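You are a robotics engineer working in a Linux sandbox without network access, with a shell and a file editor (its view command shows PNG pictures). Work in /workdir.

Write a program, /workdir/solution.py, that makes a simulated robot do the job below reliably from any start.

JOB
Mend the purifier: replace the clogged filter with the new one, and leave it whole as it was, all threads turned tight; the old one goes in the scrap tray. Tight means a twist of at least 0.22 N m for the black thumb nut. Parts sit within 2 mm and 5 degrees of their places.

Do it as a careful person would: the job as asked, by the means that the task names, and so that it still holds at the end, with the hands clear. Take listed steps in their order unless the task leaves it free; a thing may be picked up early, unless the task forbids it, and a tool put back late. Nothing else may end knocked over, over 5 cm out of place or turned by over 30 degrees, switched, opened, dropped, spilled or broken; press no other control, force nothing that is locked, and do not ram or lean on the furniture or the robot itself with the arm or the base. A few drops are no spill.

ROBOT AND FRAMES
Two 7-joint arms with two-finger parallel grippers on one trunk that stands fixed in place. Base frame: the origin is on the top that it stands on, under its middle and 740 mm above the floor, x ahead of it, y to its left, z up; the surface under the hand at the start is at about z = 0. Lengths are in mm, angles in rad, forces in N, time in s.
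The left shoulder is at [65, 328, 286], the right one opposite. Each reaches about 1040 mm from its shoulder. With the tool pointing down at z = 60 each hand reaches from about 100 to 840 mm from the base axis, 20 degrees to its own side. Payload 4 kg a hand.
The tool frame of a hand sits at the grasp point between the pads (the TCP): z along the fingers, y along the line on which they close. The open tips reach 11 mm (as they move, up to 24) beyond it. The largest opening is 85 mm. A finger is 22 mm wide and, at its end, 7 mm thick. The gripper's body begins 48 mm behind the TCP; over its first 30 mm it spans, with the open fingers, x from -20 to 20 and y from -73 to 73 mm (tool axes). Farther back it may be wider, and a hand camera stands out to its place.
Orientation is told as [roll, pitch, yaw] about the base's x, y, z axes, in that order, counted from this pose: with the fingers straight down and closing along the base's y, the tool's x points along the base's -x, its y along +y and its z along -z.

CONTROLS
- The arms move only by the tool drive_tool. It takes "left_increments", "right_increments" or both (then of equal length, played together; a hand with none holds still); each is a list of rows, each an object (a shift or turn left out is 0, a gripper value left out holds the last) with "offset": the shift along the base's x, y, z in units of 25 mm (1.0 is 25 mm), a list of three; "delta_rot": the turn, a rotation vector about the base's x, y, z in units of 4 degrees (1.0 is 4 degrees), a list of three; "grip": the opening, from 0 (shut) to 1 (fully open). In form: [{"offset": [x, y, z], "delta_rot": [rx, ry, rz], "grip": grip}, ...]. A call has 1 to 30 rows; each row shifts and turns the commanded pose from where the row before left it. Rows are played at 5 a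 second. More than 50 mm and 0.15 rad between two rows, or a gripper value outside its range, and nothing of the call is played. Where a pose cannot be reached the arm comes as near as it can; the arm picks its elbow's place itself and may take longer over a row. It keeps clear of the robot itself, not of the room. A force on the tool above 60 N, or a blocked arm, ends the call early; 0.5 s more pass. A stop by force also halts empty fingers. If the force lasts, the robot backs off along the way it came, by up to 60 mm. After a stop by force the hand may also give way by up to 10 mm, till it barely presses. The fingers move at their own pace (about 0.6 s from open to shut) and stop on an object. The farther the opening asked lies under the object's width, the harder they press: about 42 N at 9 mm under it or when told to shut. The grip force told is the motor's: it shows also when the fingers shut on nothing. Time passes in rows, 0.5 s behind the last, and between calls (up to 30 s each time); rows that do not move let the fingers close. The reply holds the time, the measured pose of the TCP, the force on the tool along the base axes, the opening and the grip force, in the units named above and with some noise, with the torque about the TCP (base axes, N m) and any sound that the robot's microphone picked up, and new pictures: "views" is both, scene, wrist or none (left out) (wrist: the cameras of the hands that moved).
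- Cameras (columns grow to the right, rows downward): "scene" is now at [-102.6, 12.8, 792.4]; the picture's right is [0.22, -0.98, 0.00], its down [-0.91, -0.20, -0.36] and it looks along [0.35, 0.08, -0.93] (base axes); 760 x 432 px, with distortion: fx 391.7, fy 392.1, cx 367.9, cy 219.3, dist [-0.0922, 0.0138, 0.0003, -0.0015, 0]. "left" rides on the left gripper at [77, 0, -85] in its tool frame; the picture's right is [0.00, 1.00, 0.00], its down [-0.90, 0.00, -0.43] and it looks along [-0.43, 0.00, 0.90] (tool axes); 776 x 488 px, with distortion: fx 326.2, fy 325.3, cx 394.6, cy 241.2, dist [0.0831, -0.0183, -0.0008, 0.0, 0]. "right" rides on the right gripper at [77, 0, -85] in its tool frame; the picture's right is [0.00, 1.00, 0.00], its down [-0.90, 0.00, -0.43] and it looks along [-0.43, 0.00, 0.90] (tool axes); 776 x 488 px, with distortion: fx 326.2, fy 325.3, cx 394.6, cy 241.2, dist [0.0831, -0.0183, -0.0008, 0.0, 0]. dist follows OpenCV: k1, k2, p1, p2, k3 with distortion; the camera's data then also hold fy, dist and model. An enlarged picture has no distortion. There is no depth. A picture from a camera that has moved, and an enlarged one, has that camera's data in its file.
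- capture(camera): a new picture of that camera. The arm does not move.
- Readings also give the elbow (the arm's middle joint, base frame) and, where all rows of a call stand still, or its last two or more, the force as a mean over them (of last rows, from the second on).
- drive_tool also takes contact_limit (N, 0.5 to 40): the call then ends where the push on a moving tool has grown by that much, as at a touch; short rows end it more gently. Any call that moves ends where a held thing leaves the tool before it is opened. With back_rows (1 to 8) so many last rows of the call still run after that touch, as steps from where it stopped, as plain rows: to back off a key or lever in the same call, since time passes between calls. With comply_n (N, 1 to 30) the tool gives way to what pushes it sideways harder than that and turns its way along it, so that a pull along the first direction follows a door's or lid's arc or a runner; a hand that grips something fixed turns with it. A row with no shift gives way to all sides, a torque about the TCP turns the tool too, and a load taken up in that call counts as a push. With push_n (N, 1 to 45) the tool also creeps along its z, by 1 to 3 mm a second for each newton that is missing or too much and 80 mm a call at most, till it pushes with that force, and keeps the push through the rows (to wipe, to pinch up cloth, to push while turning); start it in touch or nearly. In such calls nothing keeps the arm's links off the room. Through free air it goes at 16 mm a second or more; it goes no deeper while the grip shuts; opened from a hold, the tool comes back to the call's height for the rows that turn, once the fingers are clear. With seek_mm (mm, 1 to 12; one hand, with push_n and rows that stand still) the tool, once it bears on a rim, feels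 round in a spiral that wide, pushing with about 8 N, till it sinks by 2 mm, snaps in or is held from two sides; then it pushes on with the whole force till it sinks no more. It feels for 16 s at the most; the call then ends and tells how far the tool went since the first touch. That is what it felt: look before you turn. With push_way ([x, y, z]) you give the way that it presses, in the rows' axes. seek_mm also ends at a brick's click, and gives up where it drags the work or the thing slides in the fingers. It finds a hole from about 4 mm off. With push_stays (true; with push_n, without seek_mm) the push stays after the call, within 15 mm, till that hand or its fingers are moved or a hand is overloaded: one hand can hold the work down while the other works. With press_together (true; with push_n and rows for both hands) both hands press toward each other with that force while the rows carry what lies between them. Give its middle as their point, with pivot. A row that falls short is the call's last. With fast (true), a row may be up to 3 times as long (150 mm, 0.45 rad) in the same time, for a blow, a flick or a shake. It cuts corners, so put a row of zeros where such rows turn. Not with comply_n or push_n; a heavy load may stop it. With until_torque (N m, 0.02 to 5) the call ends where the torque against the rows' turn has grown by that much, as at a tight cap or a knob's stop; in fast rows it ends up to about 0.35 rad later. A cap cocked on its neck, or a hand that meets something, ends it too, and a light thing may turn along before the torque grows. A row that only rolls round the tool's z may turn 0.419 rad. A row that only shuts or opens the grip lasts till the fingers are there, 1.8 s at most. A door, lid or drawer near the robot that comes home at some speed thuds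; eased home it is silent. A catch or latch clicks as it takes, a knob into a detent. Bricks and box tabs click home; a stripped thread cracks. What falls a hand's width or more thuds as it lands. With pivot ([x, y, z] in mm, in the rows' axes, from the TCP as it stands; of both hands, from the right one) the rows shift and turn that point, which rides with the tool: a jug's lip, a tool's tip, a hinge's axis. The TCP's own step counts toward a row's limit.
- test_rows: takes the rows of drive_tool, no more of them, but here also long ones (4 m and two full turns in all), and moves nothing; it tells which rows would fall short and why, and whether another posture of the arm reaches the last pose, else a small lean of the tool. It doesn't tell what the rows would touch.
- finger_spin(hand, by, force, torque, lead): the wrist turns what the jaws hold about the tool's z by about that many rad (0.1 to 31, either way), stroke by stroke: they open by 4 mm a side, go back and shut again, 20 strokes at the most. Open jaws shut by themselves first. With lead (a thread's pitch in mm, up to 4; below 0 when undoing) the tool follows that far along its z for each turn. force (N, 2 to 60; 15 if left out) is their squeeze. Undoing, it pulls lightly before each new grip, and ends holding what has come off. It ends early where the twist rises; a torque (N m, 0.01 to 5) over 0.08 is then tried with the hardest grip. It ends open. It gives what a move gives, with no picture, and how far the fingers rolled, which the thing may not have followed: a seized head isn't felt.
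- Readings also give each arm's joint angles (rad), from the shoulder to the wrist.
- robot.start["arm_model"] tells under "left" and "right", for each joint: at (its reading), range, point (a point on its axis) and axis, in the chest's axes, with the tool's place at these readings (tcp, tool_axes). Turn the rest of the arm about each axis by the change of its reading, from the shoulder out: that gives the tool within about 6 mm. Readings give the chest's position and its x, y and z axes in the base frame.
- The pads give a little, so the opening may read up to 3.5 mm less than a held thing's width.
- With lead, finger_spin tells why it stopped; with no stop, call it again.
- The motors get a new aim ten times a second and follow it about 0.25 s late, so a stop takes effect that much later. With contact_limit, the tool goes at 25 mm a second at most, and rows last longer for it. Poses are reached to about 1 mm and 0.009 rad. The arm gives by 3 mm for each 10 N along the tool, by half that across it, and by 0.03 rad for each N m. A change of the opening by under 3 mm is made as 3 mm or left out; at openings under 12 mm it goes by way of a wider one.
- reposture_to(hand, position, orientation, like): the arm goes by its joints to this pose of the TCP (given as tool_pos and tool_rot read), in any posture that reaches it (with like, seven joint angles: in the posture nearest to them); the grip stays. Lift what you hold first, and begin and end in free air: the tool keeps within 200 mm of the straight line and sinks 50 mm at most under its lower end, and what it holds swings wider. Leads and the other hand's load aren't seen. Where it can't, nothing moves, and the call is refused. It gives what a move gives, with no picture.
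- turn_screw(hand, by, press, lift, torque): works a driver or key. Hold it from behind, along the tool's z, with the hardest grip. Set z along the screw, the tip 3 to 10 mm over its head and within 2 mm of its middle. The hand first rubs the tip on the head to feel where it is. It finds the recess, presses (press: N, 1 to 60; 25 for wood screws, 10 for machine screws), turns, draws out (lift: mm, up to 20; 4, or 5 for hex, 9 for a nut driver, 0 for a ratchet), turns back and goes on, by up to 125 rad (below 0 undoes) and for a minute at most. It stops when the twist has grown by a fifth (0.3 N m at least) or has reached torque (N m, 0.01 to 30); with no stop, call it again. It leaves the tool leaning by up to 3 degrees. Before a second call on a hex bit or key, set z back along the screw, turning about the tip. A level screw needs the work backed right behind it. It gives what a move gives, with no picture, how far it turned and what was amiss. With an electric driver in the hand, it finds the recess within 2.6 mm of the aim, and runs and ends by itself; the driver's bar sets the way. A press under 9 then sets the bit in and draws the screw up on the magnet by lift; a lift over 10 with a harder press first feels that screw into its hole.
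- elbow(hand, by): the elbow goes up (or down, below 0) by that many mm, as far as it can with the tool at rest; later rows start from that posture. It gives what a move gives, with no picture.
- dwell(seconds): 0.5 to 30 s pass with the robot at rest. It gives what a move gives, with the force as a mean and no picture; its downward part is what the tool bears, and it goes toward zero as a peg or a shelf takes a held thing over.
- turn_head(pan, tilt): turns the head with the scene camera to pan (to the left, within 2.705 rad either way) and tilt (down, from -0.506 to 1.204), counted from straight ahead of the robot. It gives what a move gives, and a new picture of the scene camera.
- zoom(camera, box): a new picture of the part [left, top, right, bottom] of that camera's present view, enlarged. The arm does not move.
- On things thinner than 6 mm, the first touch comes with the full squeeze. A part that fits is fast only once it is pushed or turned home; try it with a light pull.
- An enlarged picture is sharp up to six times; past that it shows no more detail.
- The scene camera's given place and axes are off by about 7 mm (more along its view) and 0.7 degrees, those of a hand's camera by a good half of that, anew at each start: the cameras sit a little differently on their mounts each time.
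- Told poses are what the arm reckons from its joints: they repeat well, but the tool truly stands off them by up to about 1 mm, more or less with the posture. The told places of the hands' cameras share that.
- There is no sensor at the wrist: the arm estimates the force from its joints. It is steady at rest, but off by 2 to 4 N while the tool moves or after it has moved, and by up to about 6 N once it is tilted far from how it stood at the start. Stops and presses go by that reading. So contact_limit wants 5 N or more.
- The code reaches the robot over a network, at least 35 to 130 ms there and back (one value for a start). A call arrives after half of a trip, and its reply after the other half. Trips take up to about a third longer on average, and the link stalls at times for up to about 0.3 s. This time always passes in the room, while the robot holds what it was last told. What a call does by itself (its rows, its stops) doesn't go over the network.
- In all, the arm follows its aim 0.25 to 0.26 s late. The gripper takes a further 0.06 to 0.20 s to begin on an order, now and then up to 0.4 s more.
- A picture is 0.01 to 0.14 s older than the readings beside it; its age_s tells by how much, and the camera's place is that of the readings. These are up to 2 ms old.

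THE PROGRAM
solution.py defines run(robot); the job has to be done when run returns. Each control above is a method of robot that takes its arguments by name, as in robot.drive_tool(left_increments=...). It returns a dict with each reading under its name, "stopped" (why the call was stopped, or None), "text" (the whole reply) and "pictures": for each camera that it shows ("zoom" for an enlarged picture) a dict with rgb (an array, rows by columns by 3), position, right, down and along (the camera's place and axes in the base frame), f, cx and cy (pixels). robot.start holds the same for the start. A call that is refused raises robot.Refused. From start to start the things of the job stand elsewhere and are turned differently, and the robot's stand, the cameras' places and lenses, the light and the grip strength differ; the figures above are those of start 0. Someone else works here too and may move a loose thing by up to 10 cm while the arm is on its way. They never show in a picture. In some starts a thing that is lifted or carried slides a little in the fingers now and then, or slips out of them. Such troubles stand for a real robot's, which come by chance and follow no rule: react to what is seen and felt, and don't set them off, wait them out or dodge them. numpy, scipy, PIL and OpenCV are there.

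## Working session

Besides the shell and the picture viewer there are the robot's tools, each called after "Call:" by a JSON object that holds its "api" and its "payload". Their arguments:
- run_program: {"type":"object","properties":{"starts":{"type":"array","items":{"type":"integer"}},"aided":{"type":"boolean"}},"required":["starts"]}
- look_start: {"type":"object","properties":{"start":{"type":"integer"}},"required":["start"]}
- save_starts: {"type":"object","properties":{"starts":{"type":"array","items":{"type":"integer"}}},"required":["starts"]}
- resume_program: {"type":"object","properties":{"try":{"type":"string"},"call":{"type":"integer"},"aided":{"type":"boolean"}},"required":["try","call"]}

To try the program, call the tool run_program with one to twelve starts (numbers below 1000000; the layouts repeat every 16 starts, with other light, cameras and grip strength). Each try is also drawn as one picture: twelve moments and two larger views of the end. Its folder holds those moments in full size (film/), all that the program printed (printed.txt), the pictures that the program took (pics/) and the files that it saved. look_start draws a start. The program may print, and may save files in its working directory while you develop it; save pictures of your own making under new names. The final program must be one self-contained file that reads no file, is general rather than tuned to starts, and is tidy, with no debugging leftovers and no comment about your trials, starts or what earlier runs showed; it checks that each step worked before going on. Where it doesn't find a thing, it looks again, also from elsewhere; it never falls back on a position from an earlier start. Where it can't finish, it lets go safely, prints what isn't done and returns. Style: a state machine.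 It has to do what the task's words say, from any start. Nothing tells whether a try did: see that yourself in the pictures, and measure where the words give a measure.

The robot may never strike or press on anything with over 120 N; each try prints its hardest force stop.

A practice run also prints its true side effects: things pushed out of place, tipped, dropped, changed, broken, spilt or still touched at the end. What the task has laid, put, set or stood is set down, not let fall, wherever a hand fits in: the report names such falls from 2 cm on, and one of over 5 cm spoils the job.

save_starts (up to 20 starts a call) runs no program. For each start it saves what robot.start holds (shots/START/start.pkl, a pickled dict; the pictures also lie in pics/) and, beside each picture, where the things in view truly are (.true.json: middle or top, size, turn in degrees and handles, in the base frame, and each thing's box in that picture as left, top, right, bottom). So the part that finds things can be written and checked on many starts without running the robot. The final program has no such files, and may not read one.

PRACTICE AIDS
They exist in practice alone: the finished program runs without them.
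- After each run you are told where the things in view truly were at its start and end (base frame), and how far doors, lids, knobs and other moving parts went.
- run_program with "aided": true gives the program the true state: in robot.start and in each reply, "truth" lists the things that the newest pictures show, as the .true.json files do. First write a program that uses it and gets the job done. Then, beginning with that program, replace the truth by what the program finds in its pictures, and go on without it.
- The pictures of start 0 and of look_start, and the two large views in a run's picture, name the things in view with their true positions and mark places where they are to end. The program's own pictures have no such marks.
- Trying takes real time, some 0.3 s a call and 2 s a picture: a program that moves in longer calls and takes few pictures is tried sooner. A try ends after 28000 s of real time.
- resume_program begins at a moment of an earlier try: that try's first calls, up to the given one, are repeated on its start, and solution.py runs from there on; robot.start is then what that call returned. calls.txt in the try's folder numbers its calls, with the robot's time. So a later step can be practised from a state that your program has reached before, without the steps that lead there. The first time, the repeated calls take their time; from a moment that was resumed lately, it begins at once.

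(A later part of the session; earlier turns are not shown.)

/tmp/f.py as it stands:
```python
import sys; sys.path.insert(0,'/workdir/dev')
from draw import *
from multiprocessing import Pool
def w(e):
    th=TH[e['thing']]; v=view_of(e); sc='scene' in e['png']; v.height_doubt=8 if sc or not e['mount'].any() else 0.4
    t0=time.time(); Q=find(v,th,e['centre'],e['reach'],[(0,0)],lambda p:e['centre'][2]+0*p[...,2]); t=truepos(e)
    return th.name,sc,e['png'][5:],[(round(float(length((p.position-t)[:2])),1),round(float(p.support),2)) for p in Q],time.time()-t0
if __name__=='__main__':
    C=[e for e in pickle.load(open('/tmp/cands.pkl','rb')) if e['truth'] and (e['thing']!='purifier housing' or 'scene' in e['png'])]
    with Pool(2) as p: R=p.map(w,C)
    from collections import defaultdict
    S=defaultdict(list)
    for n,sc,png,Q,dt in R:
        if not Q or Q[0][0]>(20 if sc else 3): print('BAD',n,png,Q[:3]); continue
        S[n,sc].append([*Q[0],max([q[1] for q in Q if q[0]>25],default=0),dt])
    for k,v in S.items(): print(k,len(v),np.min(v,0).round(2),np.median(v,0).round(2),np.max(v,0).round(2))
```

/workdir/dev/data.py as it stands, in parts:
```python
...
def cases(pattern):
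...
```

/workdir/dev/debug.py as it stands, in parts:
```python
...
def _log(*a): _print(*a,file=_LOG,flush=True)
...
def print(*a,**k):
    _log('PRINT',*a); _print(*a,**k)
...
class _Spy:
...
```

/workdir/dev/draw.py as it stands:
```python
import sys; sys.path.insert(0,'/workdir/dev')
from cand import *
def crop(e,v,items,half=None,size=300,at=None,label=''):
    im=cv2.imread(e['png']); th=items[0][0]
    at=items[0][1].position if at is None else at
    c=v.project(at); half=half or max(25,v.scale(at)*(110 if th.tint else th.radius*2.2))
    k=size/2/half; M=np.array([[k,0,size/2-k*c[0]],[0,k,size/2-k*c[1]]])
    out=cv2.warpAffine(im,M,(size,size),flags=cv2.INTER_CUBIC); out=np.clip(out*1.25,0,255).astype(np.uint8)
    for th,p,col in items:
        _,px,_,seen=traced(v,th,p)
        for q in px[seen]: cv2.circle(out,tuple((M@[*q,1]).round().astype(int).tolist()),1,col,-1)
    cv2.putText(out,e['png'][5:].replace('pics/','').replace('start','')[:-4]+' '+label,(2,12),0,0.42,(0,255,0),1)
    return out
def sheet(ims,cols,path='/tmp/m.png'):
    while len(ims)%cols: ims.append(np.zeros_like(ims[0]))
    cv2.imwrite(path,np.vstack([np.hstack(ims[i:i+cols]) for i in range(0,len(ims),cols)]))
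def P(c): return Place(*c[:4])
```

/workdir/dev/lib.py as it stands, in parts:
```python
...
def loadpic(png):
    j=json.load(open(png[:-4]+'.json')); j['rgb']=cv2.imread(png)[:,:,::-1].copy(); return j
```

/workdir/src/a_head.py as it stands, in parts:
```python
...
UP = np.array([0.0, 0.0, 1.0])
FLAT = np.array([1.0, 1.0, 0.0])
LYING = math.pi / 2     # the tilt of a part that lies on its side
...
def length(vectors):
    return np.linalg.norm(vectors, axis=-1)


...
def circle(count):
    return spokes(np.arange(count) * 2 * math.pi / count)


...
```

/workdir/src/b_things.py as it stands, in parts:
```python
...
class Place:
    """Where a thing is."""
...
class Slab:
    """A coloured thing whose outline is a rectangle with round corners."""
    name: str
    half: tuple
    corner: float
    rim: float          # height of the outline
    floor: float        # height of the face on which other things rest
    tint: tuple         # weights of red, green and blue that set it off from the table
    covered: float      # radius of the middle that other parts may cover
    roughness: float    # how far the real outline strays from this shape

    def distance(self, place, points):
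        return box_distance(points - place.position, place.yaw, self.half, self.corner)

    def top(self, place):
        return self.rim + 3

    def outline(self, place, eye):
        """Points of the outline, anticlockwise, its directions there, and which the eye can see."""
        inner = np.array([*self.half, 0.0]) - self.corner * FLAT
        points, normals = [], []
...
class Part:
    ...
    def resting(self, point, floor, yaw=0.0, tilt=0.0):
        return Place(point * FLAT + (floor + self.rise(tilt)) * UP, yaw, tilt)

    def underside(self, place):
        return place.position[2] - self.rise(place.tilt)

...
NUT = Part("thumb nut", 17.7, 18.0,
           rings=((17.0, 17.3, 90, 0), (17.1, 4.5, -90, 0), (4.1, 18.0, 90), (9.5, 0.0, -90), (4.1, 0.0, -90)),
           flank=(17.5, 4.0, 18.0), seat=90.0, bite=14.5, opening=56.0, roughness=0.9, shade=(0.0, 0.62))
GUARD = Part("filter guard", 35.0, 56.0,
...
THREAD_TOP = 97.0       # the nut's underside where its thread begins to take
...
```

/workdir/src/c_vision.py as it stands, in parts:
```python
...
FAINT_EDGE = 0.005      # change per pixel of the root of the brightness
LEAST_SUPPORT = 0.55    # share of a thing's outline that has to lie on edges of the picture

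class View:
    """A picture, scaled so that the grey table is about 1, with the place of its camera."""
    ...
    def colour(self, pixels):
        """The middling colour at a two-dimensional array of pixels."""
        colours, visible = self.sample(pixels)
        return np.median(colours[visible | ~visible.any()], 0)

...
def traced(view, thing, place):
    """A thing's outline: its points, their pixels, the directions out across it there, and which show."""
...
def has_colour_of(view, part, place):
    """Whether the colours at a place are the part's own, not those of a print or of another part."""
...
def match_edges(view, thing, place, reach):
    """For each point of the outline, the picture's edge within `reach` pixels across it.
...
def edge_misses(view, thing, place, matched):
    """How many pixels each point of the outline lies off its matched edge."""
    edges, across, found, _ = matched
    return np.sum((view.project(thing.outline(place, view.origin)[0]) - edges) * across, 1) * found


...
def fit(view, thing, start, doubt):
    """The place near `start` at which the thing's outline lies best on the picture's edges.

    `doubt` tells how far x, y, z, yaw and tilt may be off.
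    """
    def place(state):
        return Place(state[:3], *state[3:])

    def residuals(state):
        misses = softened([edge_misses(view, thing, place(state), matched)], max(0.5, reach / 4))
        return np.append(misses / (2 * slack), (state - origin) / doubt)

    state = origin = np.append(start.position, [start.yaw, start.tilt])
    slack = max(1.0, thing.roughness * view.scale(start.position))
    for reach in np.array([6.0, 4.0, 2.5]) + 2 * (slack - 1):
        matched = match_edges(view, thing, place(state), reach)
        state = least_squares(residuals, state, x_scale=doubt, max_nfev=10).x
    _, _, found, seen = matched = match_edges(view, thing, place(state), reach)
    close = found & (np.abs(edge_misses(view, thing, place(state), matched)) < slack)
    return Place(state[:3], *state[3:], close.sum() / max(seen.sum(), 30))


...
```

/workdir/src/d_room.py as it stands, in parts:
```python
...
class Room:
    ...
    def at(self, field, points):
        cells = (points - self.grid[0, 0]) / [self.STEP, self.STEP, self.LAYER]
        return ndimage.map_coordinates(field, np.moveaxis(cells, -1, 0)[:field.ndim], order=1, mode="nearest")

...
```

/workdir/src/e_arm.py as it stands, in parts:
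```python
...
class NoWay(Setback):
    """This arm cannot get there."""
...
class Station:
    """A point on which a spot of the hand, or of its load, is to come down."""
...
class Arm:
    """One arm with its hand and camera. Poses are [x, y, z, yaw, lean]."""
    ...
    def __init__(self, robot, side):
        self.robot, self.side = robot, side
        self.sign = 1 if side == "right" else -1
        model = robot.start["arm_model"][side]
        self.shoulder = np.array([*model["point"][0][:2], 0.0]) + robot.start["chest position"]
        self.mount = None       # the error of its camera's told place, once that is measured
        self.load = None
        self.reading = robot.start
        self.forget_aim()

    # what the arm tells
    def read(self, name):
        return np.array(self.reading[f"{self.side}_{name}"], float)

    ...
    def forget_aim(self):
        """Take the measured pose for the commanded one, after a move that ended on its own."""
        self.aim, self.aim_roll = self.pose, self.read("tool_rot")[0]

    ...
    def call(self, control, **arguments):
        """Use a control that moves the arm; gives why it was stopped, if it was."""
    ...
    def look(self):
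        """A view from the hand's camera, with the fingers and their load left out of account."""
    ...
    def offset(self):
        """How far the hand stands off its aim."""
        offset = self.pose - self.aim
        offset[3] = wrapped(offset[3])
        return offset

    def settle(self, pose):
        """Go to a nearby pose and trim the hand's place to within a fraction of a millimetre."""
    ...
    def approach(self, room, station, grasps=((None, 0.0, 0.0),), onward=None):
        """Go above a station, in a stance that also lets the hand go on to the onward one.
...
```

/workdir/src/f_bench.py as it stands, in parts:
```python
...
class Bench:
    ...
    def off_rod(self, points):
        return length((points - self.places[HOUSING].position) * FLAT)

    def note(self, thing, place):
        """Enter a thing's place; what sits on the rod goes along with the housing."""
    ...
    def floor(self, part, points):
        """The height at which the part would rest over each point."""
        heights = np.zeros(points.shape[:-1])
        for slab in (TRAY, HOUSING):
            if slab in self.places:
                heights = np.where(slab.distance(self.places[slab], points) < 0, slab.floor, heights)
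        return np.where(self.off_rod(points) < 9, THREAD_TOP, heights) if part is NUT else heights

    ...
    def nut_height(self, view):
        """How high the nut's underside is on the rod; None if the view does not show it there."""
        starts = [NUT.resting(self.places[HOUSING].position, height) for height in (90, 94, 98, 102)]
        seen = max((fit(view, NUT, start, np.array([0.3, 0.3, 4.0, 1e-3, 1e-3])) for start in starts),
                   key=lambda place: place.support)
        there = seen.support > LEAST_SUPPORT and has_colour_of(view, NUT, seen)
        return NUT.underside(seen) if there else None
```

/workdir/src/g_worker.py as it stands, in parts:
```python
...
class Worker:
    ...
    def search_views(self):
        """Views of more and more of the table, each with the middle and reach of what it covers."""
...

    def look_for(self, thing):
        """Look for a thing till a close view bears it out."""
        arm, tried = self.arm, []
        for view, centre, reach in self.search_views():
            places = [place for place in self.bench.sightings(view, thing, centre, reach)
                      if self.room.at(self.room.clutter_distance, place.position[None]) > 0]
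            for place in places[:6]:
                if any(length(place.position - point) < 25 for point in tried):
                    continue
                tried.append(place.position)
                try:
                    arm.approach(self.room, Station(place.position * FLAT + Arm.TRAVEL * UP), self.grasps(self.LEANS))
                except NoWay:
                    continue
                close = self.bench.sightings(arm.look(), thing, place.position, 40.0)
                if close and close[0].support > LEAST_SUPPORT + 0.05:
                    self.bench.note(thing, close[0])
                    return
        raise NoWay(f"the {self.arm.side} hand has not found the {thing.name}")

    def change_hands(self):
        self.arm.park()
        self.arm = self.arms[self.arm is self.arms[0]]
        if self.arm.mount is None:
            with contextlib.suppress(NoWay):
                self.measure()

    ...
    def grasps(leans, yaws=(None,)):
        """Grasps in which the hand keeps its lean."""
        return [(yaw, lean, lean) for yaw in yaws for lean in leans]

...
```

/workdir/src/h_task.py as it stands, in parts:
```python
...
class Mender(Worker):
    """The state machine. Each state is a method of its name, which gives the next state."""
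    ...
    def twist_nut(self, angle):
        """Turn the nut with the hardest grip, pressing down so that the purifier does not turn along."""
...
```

```bash
cd /workdir && L=runs/027_start0/log.txt; sed -n '/^198 capt/,$p' $L | grep -v "test" | cut -c1-200 | head -12; ls runs/027_start0/pics/*.png | tail -12; sed -n '/===== fit_new/,/===== fit_nut/p' $L | grep -E "FIND|RES|LOAD|capt" | cut -c1-160
```

```text
198 capt H[231 60]z0y116 F[230 60]z34y-113 G[230 60]z34y116 N[231 60]z90y89 O[226 -160]z4y-73 T[226 -160]z0y-54
   FIND thumb nut r40 [298.7 77.4 17.7] yaw 26 tilt 90 sup 0.67 n1 err [67.7 17.4 -81.3] 1.2s
===== fit_nut ['new filter', 'filter guard']
PRINT Setback while trying to put the thumb nut back: no way for the right hand to [304.0, 80.0, 18.0]
===== recover ['new filter', 'filter guard']
199 t740 drive_ r 8r [258.7 64.7 400.7] [0 0 3.14] F [0.5 -2.4 -0.8] Mz -0.07 gap 85.1 q7 -1.3   
200 t745 repost r  [400.1 -330.8 616.1] [-0 0.5 3.14] F [0.6 -0.6 0.1] Mz 0.05 gap 85.1 q7 0.0   
201 t746 drive_ r 1r [400.3 -330.5 615.9] [-0 0.5 -3.14] F [0.5 -0.8 0.1] Mz 0.07 gap 20.1 q7 0.0   
203 t751 drive_ l 19r [232 60.4 239.6] [0 0 -2.36] F [-1.1 1 0.5] Mz 0.23 gap 85.1 q7 -2.0   
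204 capt H[231 60]z0y116 F[230 60]z34y-113 G[230 60]z34y116 N[231 60]z90y89 O[226 -160]z4y-73 T[226 -160]z0y-54
   FIND purifier housing r130 [230.5 63.5 0] yaw 26 tilt 0 sup 1.00 n1 err [-0.5 3.5 0] 0.1s
206 t753 drive_ l 4r [232.4 60.3 169.9] [0 0 -2.61] F [-0.2 0.7 1.4] Mz 0.06 gap 85.1 q7 -1.9   
runs/027_start0/pics/191_right.png
runs/027_start0/pics/194_right.png
runs/027_start0/pics/213_right.png
runs/027_start0/pics/214_right.png
runs/027_start0/pics/218_scene.png
runs/027_start0/pics/221_right.png
runs/027_start0/pics/224_right.png
runs/027_start0/pics/231_left.png
runs/027_start0/pics/234_left.png
runs/027_start0/pics/237_left.png
runs/027_start0/pics/240_left.png
runs/027_start0/pics/243_left.png
111 capt H[231 61]z0y-73 F[209 206]z0y58 G[347 245]z0y-73 N[83 172]z0y-72 O[226 -160]z4y-73 T[226 -160]z0y-54
   FIND new filter r16 [209 205.7 20] yaw -0 tilt 0 sup 0.86 n1 err [-0 -0.3 0] 0.2s
   RES observe 3.45
114 capt H[231 61]z0y-73 F[209 206]z0y58 G[347 245]z0y-73 N[83 172]z0y-72 O[226 -160]z4y-73 T[226 -160]z0y-54
   FIND new filter r16 [208.7 205.4 20] yaw -0 tilt 0 sup 0.89 n1 err [-0.3 -0.6 0] 0.2s
   RES observe 0.35
121 capt H[231 61]z0y-73 F[231 62]z133y58 G[347 245]z0y-73 N[83 172]z0y-72 O[226 -160]z4y-73 T[226 -160]z0y-54
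   LOAD new filter  err [0.7 -0.3 -0.1] 0
   FIND purifier housing r16 [231.7 61.1 0] yaw 17 tilt 0 sup 1.00 n1 err [0.7 0.1 0] 0.1s
   RES observe 0.36
   RES lower 0.0
126 capt H[231 61]z0y-73 F[232 62]z34y58 G[347 245]z0y-73 N[83 172]z0y-72 O[226 -160]z4y-73 T[226 -160]z0y-54
   FIND purifier housing r16 [231.8 61.1 0] yaw 17 tilt 0 sup 1.00 n1 err [0.8 0.1 0] 0.1s
   RES observe 0.05
   FIND new filter r16 [232.2 61.3 54] yaw -30 tilt 0 sup 0.80 n1 err [0.2 -0.7 0] 0.2s
   RES observe 0.48
130 capt H[231 61]z0y-73 F[232 62]z34y58 G[347 245]z0y-73 N[83 172]z0y-72 O[226 -160]z4y-73
   FIND filter guard r16 [347.9 244.8 28] yaw 30 tilt 0 sup 0.82 n1 err [0.9 -0.2 0] 0.2s
   RES observe 0.34
133 capt H[231 61]z0y-73 F[232 62]z34y58 G[347 245]z0y-73 N[83 172]z0y-72 O[226 -160]z4y-73 T[226 -160]z0y-54
   FIND filter guard r16 [347.8 245 28] yaw 30 tilt 0 sup 0.87 n1 err [0.8 0 0] 0.2s
   RES observe 0.3
140 capt H[231 61]z0y-73 F[232 62]z34y58 G[233 61]z132y-73 N[83 172]z0y-72 O[226 -160]z4y-73 T[226 -160]z0y-54
   LOAD filter guard  err [-1.1 -0.2 -0.2] 0
   FIND purifier housing r16 [231.6 61.4 0] yaw 17 tilt 0 sup 1.00 n1 err [0.6 0.4 0] 0.1s
   RES observe 0.36
   RES lower 0.1
147 capt H[231 61]z0y-73 F[232 62]z34y58 G[232 61]z34y-73 N[83 172]z0y-72 O[226 -160]z4y-73 T[226 -160]z0y-54
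   FIND purifier housing r16 [231.3 61.1 0] yaw 17 tilt 0 sup 1.00 n1 err [0.3 0.1 0] 0.1s
   RES observe 0.33
   FIND filter guard r16 [232.1 61.3 62] yaw -30 tilt 0 sup 0.71 n1 err [0.1 0.3 0] 0.2s
   RES observe 1.31
```

```bash
cd /workdir && cat > dev/rerun.py <<'EOF'
import sys; sys.path.insert(0,'/workdir/dev')
from draw import *
def entry(run,n,thing=None):
    return [e for e in data.cases(run) if e['n']==n and (thing is None or e['thing'].startswith(thing))][0]
def vw(e):
    v=View(loadpic(e['png']),None if 'scene' in e['png'] else e['mount']); v.hidden=np.unpackbits(e['hidden'])[:v.hidden.size].reshape(v.hidden.shape).copy(); return v
def cols(view,part,place):
    rim = cv2.convexHull(traced(view, part, place)[1].astype(np.float32))[:, 0]; middle = rim.mean(0)
    return view.colour(middle + np.multiply.outer([0.55, 0.7, 0.8], rim - middle)).round(2), view.colour(middle + np.multiply.outer([1.3, 1.6], rim - middle)).round(2)
EOF
cat > /tmp/a.py <<'EOF'
import sys; sys.path.insert(0,'/workdir/dev')
from rerun import *
ims=[]
for n in (187,195,169):
    e=entry('runs/027_start0',n); v=vw(e); H=np.array([231.5,60 if n>170 else 61.1,0])
    for h in (90,94,98):
        p=fit(v,NUT,NUT.resting(H,h),np.array([.3,.3,4,1e-3,1e-3])); print(n,h,p.position.round(1),round(p.support,2),cols(v,NUT,p))
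    ims.append(crop(e,v,[(NUT,p,(0,0,255))],half=110,size=380))
e=entry('runs/027_start0',198); v=vw(e); p=Place(np.array([298.7,77.4,17.7]),math.radians(26),LYING); print(cols(v,NUT,p)); ims.append(crop(e,v,[(NUT,p,(0,0,255))],half=110,size=380))
sheet(ims,4)
EOF
python /tmp/a.py
```

```text
187 90 [231.5  59.9  98.8] 0.72 (array([0.52, 0.5 , 0.5 ], dtype=float32), array([0.75, 0.74, 0.9 ], dtype=float32))
187 94 [231.6  59.9  99.2] 0.73 (array([0.53, 0.5 , 0.5 ], dtype=float32), array([0.74, 0.74, 0.89], dtype=float32))
187 98 [231.6  60.   99.8] 0.78 (array([0.53, 0.51, 0.51], dtype=float32), array([0.71, 0.72, 0.89], dtype=float32))
195 90 [231.5  60.   99. ] 0.8 (array([0.43, 0.42, 0.41], dtype=float32), array([0.8 , 0.8 , 0.89], dtype=float32))
195 94 [231.5  60.   99.4] 0.76 (array([0.43, 0.42, 0.41], dtype=float32), array([0.8, 0.8, 0.9], dtype=float32))
195 98 [231.6  60.  100. ] 0.73 (array([0.44, 0.42, 0.41], dtype=float32), array([0.81, 0.83, 0.9 ], dtype=float32))
169 90 [231.4  61.1 105.7] 0.83 (array([0.39, 0.38, 0.37], dtype=float32), array([0.79, 0.8 , 0.82], dtype=float32))
169 94 [231.4  61.1 106. ] 0.83 (array([0.4 , 0.39, 0.37], dtype=float32), array([0.8 , 0.8 , 0.83], dtype=float32))
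169 98 [231.5  61.1 106.2] 0.8 (array([0.4 , 0.39, 0.37], dtype=float32), array([0.8 , 0.8 , 0.83], dtype=float32))
(array([0.31, 0.39, 0.41], dtype=float32), array([0.67, 0.67, 0.78], dtype=float32))
```

View /tmp/m.png

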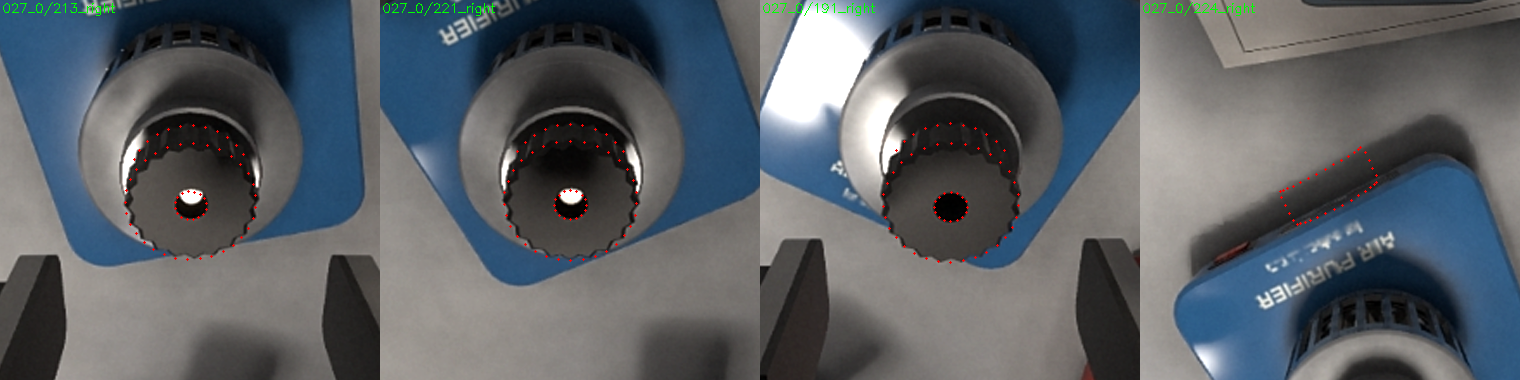

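```bash
cd /workdir && python - <<'EOF'
s=open('src/c_vision.py').read()
s=s.replace('''    _, _, found, seen = matched = match_edges(view, thing, place(state), reach)
    close = found & (np.abs(edge_misses(view, thing, place(state), matched)) < slack)
    return Place(state[:3], *state[3:], close.sum() / max(seen.sum(), 30))
''','''    _, across, found, seen = matched = match_edges(view, thing, place(state), reach)
    close = found & (np.abs(edge_misses(view, thing, place(state), matched)) < slack)
    weights = (across @ circle(16)[:8, :2].T) ** 2      # edges are wanted in every direction
    return Place(state[:3], *state[3:], np.min(close @ weights / np.maximum(seen @ weights, 8.0)))
''')
s=s.replace("LEAST_SUPPORT = 0.55 ","LEAST_SUPPORT = 0.5  ")
open('src/c_vision.py','w').write(s)
s=open('src/b_things.py').read()
s=s.replace("shade=(0.0, 0.62)","shade=(0.0, 0.85)")
open('src/b_things.py','w').write(s)
s=open('src/f_bench.py').read()
s=s.replace("np.where(self.off_rod(points) < 9, THREAD_TOP, heights) if part is NUT else heights","np.where(part is NUT and self.off_rod(points) < 9, (NUT.seat + THREAD_TOP) / 2, heights)")
s=s.replace('''        there = seen.support > LEAST_SUPPORT and has_colour_of(view, NUT, seen)
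        return NUT.underside(seen) if there else None''','''        return NUT.underside(seen) if seen.support > LEAST_SUPPORT else None''')
open('src/f_bench.py','w').write(s)
s=open('src/g_worker.py').read()
a=s.index('    def look_for(');b=s.index('    def change_hands(')
s=s[:a]+'''    def confirm(self, thing, point):
        """The thing's place, if views from two sides agree that it is near a point."""
        arm, sightings = self.arm, []
        for roll in (-1.5, 1.5):
            arm.approach(self.room, Station(point * FLAT + Arm.TRAVEL * UP, roll=roll), self.grasps(self.LEANS))
            sightings.append(self.bench.sightings(arm.look(), thing, point, 40.0))
            if not sightings[-1]:
                return None
        apart = 6.0 if arm.mount is not None else 16.0
        pairs = [(one, other) for one, other in itertools.product(*sightings)
                 if length(one.position - other.position) < apart
                 and (abs if thing.reversible else float)(one.axis @ other.axis) > 0.95]
        if not pairs:
            return None
        one, other = max(pairs, key=lambda pair: pair[0].support + pair[1].support)
        return replace(other, position=(one.position + other.position) / 2)

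    def look_for(self, thing):
        """Search for a thing till close views bear it out."""
        tried = []
        for view, centre, reach in self.search_views():
            points = [place.position for place in self.bench.sightings(view, thing, centre, reach)
                      if self.room.at(self.room.clutter_distance, place.position[None]) > 0]
            fresh = (point for point in points if all(length(point - other) > 25 for other in tried))
            for point in itertools.islice(fresh, 3):
                tried.append(point)
                with contextlib.suppress(NoWay):
                    place = self.confirm(thing, point)
                    if place:
                        return self.bench.note(thing, place)
        raise NoWay(f"the {self.arm.side} hand has not found the {thing.name}")

'''+s[b:]
open('src/g_worker.py','w').write(s)
s=open('src/b_things.py').read()
s=s.replace('''this shape

    def distance''','''this shape
    reversible = False

    def distance''',1)
open('src/b_things.py','w').write(s)
s=open('src/e_arm.py').read()
s=s.replace('''        self.aim, self.aim_roll = self.pose, self.read("tool_rot")[0]''','''        self.aim, self.aim_roll = self.aim + self.offset(), self.read("tool_rot")[0]''')
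s=s.replace('''        self.reading = robot.start
        self.forget_aim()''','''        self.reading = robot.start
        self.aim = self.pose
        self.forget_aim()''')
open('src/e_arm.py','w').write(s)
EOF
python /tmp/f.py; python /tmp/ly.py
cat > /tmp/x.py <<'EOF'

def run(robot):
    m=_M[0]=Mender(_Spy(robot)); arm=m.arms[1]; r=m.robot
    def cap(): r.capture(camera='right')
    cap()
    for k in range(3):
        s=arm.call("finger_spin", hand=arm.side, by=6.0, force=12.0, lead=1.25, torque=0.07); arm.forget_aim(); _log(arm.reading['text'][:400]); cap()
        if s: break
    m.arm=arm
    arm.settle(np.array([231.4,61.2,119,arm.aim[3]-arm.read('joint angles')[6]+0.5,0]))
    for k in range(3):
        m.twist_nut(-0.7); cap()
EOF
dev/build.sh debug /tmp/x.py
```

```text
BAD new filter 023_start1/pics/009_scene.png [(21.4, 0.81), (21.4, 0.81), (21.3, 0.81)]
BAD new filter 023_start2/pics/009_scene.png [(20.9, 0.66), (20.9, 0.66), (21.1, 0.63)]
BAD scrap tray 023_start9/pics/089_right.png [(3.6, 1.0)]
('purifier housing', True) 19 [4.6  0.72 0.   0.24] [8.6  1.   0.   0.55] [17.2  1.   0.   0.6]
('new filter', True) 16 [3.5  0.6  0.   1.53] [7.8  0.82 0.   2.47] [15.3   1.    0.    3.07]
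('thumb nut', False) 34 [0.1  0.57 0.   0.25] [0.85 0.79 0.   0.56] [1.9  0.9  0.   1.24]
('filter guard', False) 30 [0.1  0.56 0.   0.32] [0.65 0.74 0.   0.54] [1.5  0.9  0.   1.27]
('scrap tray', False) 15 [0.3  0.64 0.   0.24] [1.   1.   0.   0.33] [2.3  1.   0.   0.37]
('new filter', False) 29 [0.1  0.75 0.   0.47] [1.1  0.87 0.   0.7 ] [1.6  1.   0.   1.26]
024_start4/pics/251_right.png filter guard -165.0 90 0.0s [([-2.0, -2.0, 7.0], 105, 90, 0.74), ([-10.0, -1.0, -0.0], 194, 90, 0.41), ([-6.0, -13.0, -1.0], 199, 90, 0.34)]
024_start4/pics/256_right.png filter guard -165.0 90 0.0s [([3.0, 0.0, 8.0], 105, 90, 0.7), ([13.0, -3.0, -2.0], 16, 90, 0.38), ([17.0, 7.0, 2.0], 121, 90, 0.37)]
024_start4/pics/262_right.png filter guard -165.0 90 0.0s [([10.0, 2.0, 2.0], 104, 90, 0.53), ([-6.0, -15.0, -3.0], 287, 90, 0.52), ([-2.0, -1.0, 1.0], 106, 90, 0.44)]
024_start4/pics/283_right.png filter guard 117.0 180 0.0s [([-1.0, -0.0, 1.0], 0, 180, 0.47), ([-2.0, -0.0, 1.0], 0, 180, 0.43), ([-8.0, -1.0, 8.0], 211, 90, 0.38)]
024_start4/pics/288_right.png filter guard 117.0 180 0.0s [([2.0, -0.0, 3.0], 0, 179, 0.43), ([-5.0, -11.0, 5.0], 229, 89, 0.38), ([4.0, -3.0, -1.0], 0, 180, 0.38)]
024_start4/pics/293_right.png filter guard 117.0 180 0.0s [([5.0, -2.0, 4.0], 0, 179, 0.69), ([5.0, -4.0, 5.0], 269, 90, 0.46), ([5.0, 0.0, 6.0], 104, 90, 0.35)]
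024_start4/pics/312_right.png filter guard 15.0 90 0.0s [([-2.0, -2.0, 7.0], 285, 90, 0.68), ([-5.0, 11.0, 6.0], 105, 90, 0.67), ([0.0, -3.0, -3.0], 294, 90, 0.45)]
024_start4/pics/317_right.png filter guard 15.0 90 0.0s [([-4.0, -2.0, -2.0], 286, 90, 0.48), ([25.0, 5.0, 2.0], 283, 90, 0.47), ([21.0, 17.0, 1.0], 104, 90, 0.42)]
024_start4/pics/322_right.png filter guard 15.0 90 0.0s [([-4.0, -7.0, -1.0], 286, 90, 0.57), ([3.0, -5.0, -1.0], 286, 90, 0.55), ([-7.0, 9.0, -0.0], 106, 89, 0.51)]
025_start3/pics/115_right.png thumb nut 165.0 90 0.0s [([-3.0, 3.0, 1.0], 256, 90, 0.66), ([-3.0, 3.0, 1.0], 255, 90, 0.66), ([-4.0, -1.0, 0.0], 75, 90, 0.5)]
025_start3/pics/122_right.png thumb nut 165.0 90 0.0s [([4.0, -5.0, 0.0], 256, 90, 0.71), ([4.0, -5.0, 1.0], 255, 90, 0.71), ([3.0, -9.0, 1.0], 73, 90, 0.51)]
025_start3/pics/127_right.png thumb nut 165.0 90 0.0s [([1.0, -7.0, -1.0], 254, 90, 0.8), ([1.0, -7.0, -1.0], 253, 90, 0.78), ([0.0, -7.0, -2.0], 256, 90, 0.75)]
1657 solution.py
```

Call:
{"api": "resume_program", "payload": {"try": "027_start0", "call": 184, "aided": true}}

```text
start 0: the program ran to its end; ended at 668 s after 25 calls; force stops 0; side effects: none; picture: runs/028_start0/film.png
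truly, at the start (base frame, mm): blue purifier housing middle [230.0, 61.0, 51.0], turned -73.0 degrees; new filter middle [209.0, 206.0, 20.0], turned 58.0 degrees; steel filter guard middle [230.0, 61.0, 62.0], turned -73.0 degrees; black thumb nut middle [230.0, 61.0, 99.0], turned -73.0 degrees; clogged filter middle [230.0, 61.0, 54.0], turned -73.0 degrees; scrap top [226.0, -160.0, 4.0], turned -54.0 degrees; leaflet middle [462.0, -80.0, 133.0], turned -82.0 degrees; small white push button middle [303.0, 480.0, 18.0], turned -90.0 degrees; scrap tray middle [226.0, -160.0, 18.0], turned -54.0 degrees; yellow push button middle [228.0, 445.0, 18.0], turned -90.0 degrees; leaflet middle [466.0, 720.0, 133.0], turned -90.0 degrees
truly, at the end (base frame, mm): blue purifier housing middle [231.0, 62.0, 51.0], turned -72.0 degrees; new filter middle [231.0, 62.0, 54.0], turned 59.0 degrees; steel filter guard middle [231.0, 62.0, 62.0], turned -72.0 degrees; black thumb nut middle [231.0, 62.0, 99.0], turned -98.0 degrees; clogged filter middle [226.0, -160.0, 24.0], turned -73.0 degrees; scrap top [226.0, -160.0, 4.0], turned -54.0 degrees; scrap tray middle [226.0, -160.0, 18.0], turned -54.0 degrees; leaflet middle [462.0, -80.0, 133.0], turned -82.0 degrees; yellow push button middle [228.0, 445.0, 18.0], turned -90.0 degrees; small white push button middle [303.0, 480.0, 18.0], turned -90.0 degrees
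```

```bash
cd /workdir && cut -c1-330 runs/028*/log.txt
```

```text
1 capt H[231 62]z0y-73 F[231 62]z34y58 G[232 62]z34y-72 N[231 62]z90y-57 O[226 -160]z4y-73 T[226 -160]z0y-54
2 t637 finger r by=6.0 force=12.0 lead=1.25 torque=0.07 [230.7 61.1 119.3] [0 0 1.28] F [0.8 -1.7 -0.3] Mz 0.14 gap 53.5 q7 -2.7 0.192 STOP the twist at the wrist rose to the torque asked for 
time_s: 637.1
left_tool_pos: [399.9, 330.1, 616.0]
left_tool_rot: [0.004, 0.501, -3.138]
left_contact_force: [-0.1, 0.5, 2.3]
left_mean force: [-0.16, 0.5, 2.3]
left_moment: [-0.36, 0.14, 0.05]
left_finger_gap: 20.1
left_grasp_force: 0.0
left_joint angles: [0.028, -0.15, 0.026, 1.091, 0.003, 1.7, -0.002]
left_elbow: [-3.0, 337.1, 701.9]
right_tool_pos: [230.7, 61.1, 119.3]
right_tool_rot: [0.0, 0.
3 capt H[231 62]z0y-73 F[231 62]z34y58 G[232 62]z34y-72 N[231 62]z90y-71 O[226 -160]z4y-73 T[226 -160]z0y-54
4 t643 drive_ r 27r [231.7 61.5 119.6] [0 0 -1.82] F [-0.2 -1 0.9] Mz -0.12 gap 53.5 q7 -0.1   
5 t645 drive_ r 1r [230.9 61.4 119.4] [0 0 -1.82] F [0.6 -0.5 0.8] Mz -0.12 gap 36.0 q7 -0.1   
6 t646 drive_ r 3r push_n=15.0 [230.9 61.4 119.4] [0 0 -1.82] F [-0.9 -4.7 15.7] Mz -0.09 gap 36.0 q7 -0.1   
7 t649 drive_ r 10r push_n=15.0 until_torque=0.36 [231.5 62.4 117.2] [0 0 -2.28] F [-0.1 -2.5 1.9] Mz -0.2 gap 34.6 q7 -0.5  STOP stopped in row 8 (right hand): the torque grew by the amount asked; the commanded pose is now the measured one 
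8 t651 drive_ r 1r [231.1 62 120.5] [0 0 -2.28] F [0.1 -1.8 -1.3] Mz -0.09 gap 56.1 q7 -0.5   
9 t652 drive_ r 5r [232.2 61.7 119] [-0 0 -1.81] F [-0.1 -0.5 0.5] Mz 0.14 gap 56.1 q7 -0.1   
10 t653 drive_ r 1r [232.1 61.7 118.8] [-0 0 -1.82] F [-0.2 -0.6 0.4] Mz 0.13 gap 56.1 q7 -0.1   
11 t654 drive_ r 1r [230.8 60.7 118.9] [-0 0 -1.82] F [0.1 -1.3 -0.8] Mz 0.14 gap 56.1 q7 -0.1   
12 t654 drive_ r 1r [230.9 60.8 119] [-0 0 -1.82] F [0.2 -1.3 -0.6] Mz 0.14 gap 56.1 q7 -0.1   
13 capt H[231 62]z0y-73 F[231 62]z34y58 G[232 62]z34y-72 N[231 62]z90y-86 O[226 -160]z4y-73 T[226 -160]z0y-54
14 t656 drive_ r 1r [230.9 61.8 119] [-0 0 -1.81] F [0.7 -2.2 -0.3] Mz 0.12 gap 35.3 q7 -0.1   
15 t657 drive_ r 3r push_n=15.0 [230.9 61.8 119] [-0 0 -1.81] F [-1.1 -7.4 17.3] Mz 0.23 gap 35.3 q7 -0.1   
16 t659 drive_ r 10r push_n=15.0 until_torque=0.36 [230.9 61.8 118.9] [0 0 -2.02] F [0 -1.9 1.3] Mz -0.04 gap 35.3 q7 -0.2  STOP stopped in row 4 (right hand): the torque grew by the amount asked; the commanded pose is now the measured one 
17 t660 drive_ r 1r [230.9 61.7 121.9] [0 0 -2.02] F [1.2 -1.2 -0.3] Mz 0.07 gap 56.1 q7 -0.2   
18 t661 drive_ r 3r [231.4 61.1 119.2] [0 0 -1.82] F [0.6 -0.4 -0.6] Mz 0.08 gap 56.1 q7 -0.1   
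19 capt H[231 62]z0y-73 F[231 62]z34y58 G[232 62]z34y-72 N[231 62]z90y-98 O[226 -160]z4y-73 T[226 -160]z0y-54
20 t663 drive_ r 1r [230.6 61.6 119] [-0 0 -1.82] F [-2 0.9 -0.5] Mz 0.08 gap 35.6 q7 -0.1   
21 t664 drive_ r 3r push_n=15.0 [230.7 61.6 119] [-0 0 -1.82] F [-4 -5.5 17.9] Mz 0.06 gap 35.6 q7 -0.1   
22 t666 drive_ r 10r push_n=15.0 until_torque=0.36 [230.9 62.4 117.5] [0 0 -1.98] F [-1 -0.9 0.2] Mz -0.11 gap 34.6 q7 -0.2  STOP stopped in row 3 (right hand): the torque grew by the amount asked; the commanded pose is now the measured one 
23 t667 drive_ r 1r [231.2 62.4 120.6] [-0 0 -1.98] F [0.9 -1.2 0.4] Mz -0.1 gap 56.1 q7 -0.2   
24 t668 drive_ r 3r [231.3 61.1 119.1] [0 0 -1.82] F [0.4 -0.7 0.6] Mz 0.04 gap 56.1 q7 -0.1   
25 capt H[231 62]z0y-72 F[231 62]z34y59 G[231 62]z34y-72 N[231 62]z90y-98 O[226 -160]z4y-73 T[226 -160]z0y-54
```

```bash
cd /workdir && sed -n '/===== tighten/,$p' runs/023_start15/log.txt | cut -c1-260 | head -40; sed -n '183,200p' runs/023_start15/calls.txt
```

```text
===== tighten
178 t615 finger_spin r by=25.0 force=20.0 lead=1.25 torque=0.25 [73.2, 187.3, 124.2] [0.009, 0.002, 1.688] F [1.1, 0.5, 0.6] Mz 0.08 gap 53.5 0.1 q [1.8, 0.7, 0.4, 1.5, -0.3, 1.0, -2.8] 7.679 
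179 t680 finger_spin r by=25.0 force=20.0 lead=1.25 torque=0.25 [73.0, 187.7, 124.3] [0.0, -0.009, 1.684] F [-0.8, -0.2, -0.6] Mz 0.08 gap 53.5 0.2 q [1.8, 0.7, 0.4, 1.5, -0.3, 1.0, -2.8] 7.33 
180 t746 finger_spin r by=25.0 force=20.0 lead=1.25 torque=0.25 [72.8, 187.4, 122.9] [-0.004, -0.005, 1.686] F [-2.0, -0.8, -1.2] Mz 0.06 gap 53.5 0.1 q [1.8, 0.7, 0.4, 1.5, -0.3, 1.0, -2.8] 7.33 
181 t812 finger_spin r by=25.0 force=20.0 lead=1.25 torque=0.25 [73.2, 188.6, 122.9] [-0.002, 0.004, 1.681] F [-1.5, 0.2, 1.3] Mz -0.07 gap 53.2 0.1 q [1.8, 0.7, 0.4, 1.5, -0.3, 1.0, -2.8] 7.33 
182 t877 finger_spin r by=25.0 force=20.0 lead=1.25 torque=0.25 [74.3, 189.7, 123.8] [0.01, 0.012, 1.679] F [0.0, 0.7, -0.9] Mz -0.12 gap 53.2 0.0 q [1.8, 0.7, 0.4, 1.5, -0.3, 1.0, -2.8] 7.33 
183 t898 finger_spin r by=25.0 force=20.0 lead=1.25 torque=0.25 [74.2, 189.4, 123.5] [0.022, 0.001, 2.859] F [-1.0, -0.3, -0.6] Mz 0.03 gap 53.2 0.0 q [1.6, 0.7, 0.1, 1.5, -0.1, 1.0, -1.8] 0.716 STOP the twist at the wrist rose to the torque asked for
184 t899 drive_tool r 3 rows [73.8, 189.3, 165.4] [-0.001, 0.005, 2.861] F [0.0, 1.5, -0.9] Mz -0.03 gap 55.9 0.0 q [1.6, 0.6, 0.1, 1.5, -0.1, 1.1, -1.8]  
185   test every row is in reach
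186 t900 drive_tool r 3 rows [72.9, 186.6, 165.3] [0.0, 0.003, 2.667] F [-0.5, 1.5, 0.7] Mz 0.07 gap 55.9 0.0 q [1.6, 0.6, 0.1, 1.5, -0.1, 1.1, -1.9]  
187 capture {'camera': 'right'} purhou:[74.0, 189.0]z0y-112 newfil:[74.0, 189.0]z34y-16 filgua:[74.0, 189.0]z34y-119 thunut:[74.0, 189.0]z90y-179 scrtra:[137.0, -24.0]z0y82
   FIND purifier housing [74.5, 188.5, 0.0] yaw 66 sup 0.90 err [0.5, -0.5, 0.0] 0.1s
188 t902 drive_tool r 3 rows [74.2, 188.6, 141.9] [0.0, 0.003, 2.668] F [-0.4, 1.1, 0.0] Mz 0.04 gap 55.9 0.0 q [1.6, 0.6, 0.1, 1.5, -0.1, 1.0, -1.9]  
189 t904 drive_tool r 9 rows contact_limit=10.0 [74.3, 188.4, 119.0] [0.0, 0.003, 2.668] F [0.1, 2.5, -0.8] Mz -0.03 gap 55.9 0.0 q [1.6, 0.7, 0.1, 1.5, -0.1, 0.9, -1.9]  
190 t906 drive_tool r 1 rows [74.6, 188.9, 119.0] [0.0, 0.003, 2.668] F [1.2, 3.1, -1.2] Mz 0.04 gap 36.0 36.0 q [1.6, 0.7, 0.1, 1.5, -0.1, 0.9, -1.9]  
191 t908 dwell r seconds=2.0 [74.6, 188.9, 119.0] [0.002, 0.003, 2.668] F [1.6, 3.9, -1.2] Mz 0.05 gap 36.0 36.2 q [1.6, 0.7, 0.1, 1.5, -0.1, 1.0, -1.9]  
192 t909 drive_tool r 3 rows push_n=10.0 [73.9, 188.9, 118.1] [-0.005, 0.0, 2.588] F [0.1, -2.0, 11.1] Mz 0.12 gap 36.0 35.7 q [1.6, 0.7, 0.2, 1.5, -0.1, 0.9, -2.0]  
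193 t912 dwell r seconds=2.0 [73.9, 188.9, 118.1] [-0.003, 0.0, 2.583] F [-0.1, -1.4, 9.8] Mz -0.06 gap 36.0 35.8 q [1.6, 0.7, 0.2, 1.5, -0.1, 0.9, -2.0]  
194 t913 drive_tool r 3 rows push_n=10.0 [73.9, 189.2, 117.4] [-0.004, 0.001, 2.498] F [-2.2, 1.1, 8.3] Mz 0.12 gap 35.5 36.4 q [1.6, 0.7, 0.2, 1.5, -0.1, 0.9, -2.1]  
195 t916 dwell r seconds=2.0 [73.9, 189.2, 117.4] [-0.003, 0.002, 2.492] F [-2.5, 1.4, 8.4] Mz -0.07 gap 35.5 35.9 q [1.6, 0.7, 0.2, 1.5, -0.1, 0.9, -2.1]  
196 t917 drive_tool r 3 rows push_n=10.0 [73.8, 189.3, 116.8] [-0.006, -0.002, 2.412] F [-0.1, 1.7, 8.1] Mz 0.23 gap 35.2 35.9 q [1.7, 0.7, 0.2, 1.5, -0.2, 0.9, -2.1]  
197 t919 dwell r seconds=2.0 [73.9, 189.4, 116.7] [-0.003, -0.002, 2.405] F [-0.4, 0.7, 9.1] Mz 0.01 gap 34.8 35.5 q [1.7, 0.7, 0.2, 1.5, -0.2, 0.9, -2.2]  
198 t921 drive_tool r 1 rows [74.5, 188.0, 111.4] [0.003, 0.003, 2.405] F [-1.1, 1.5, 0.8] Mz 0.07 gap 55.9 0.0 q [1.7, 0.7, 0.2, 1.5, -0.2, 0.9, -2.2]  
199 t924 dwell r seconds=2.0 [74.4, 188.1, 111.6] [0.003, 0.003, 2.405] F [-1.1, 1.6, 0.6] Mz 0.07 gap 55.9 0.0 q [1.7, 0.7, 0.2, 1.5, -0.2, 0.9, -2.2]  
===== withdraw
200 t926 drive_tool r 7 rows [74.7, 188.5, 255.7] [0.002, 0.003, 2.405] F [-0.4, 0.0, -0.4] Mz -0.1 gap 60.0 0.0 q [1.7, 0.5, 0.2, 1.3, -0.1, 1.3, -2.2]  
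201 capture {'camera': 'right'} purhou:[75.0, 189.0]z0y-112 newfil:[74.0, 189.0]z34y-16 filgua:[74.0, 189.0]z34y-119 thunut:[75.0, 189.0]z90y-179 scrtra:[137.0, -24.0]z0y82
PRINT The purifier is mended.
183 898.1 s finger_spin
184 899.2 s drive_tool
185 899.2 s test_rows
186 900.4 s drive_tool
187 900.4 s capture
188 901.6 s drive_tool
189 904.0 s drive_tool
190 905.6 s drive_tool
191 908.2 s dwell
192 909.3 s drive_tool
193 911.9 s dwell
194 913.0 s drive_tool
195 915.5 s dwell
196 916.7 s drive_tool
197 919.2 s dwell
198 921.3 s drive_tool
199 923.8 s dwell
200 925.8 s drive_tool
```

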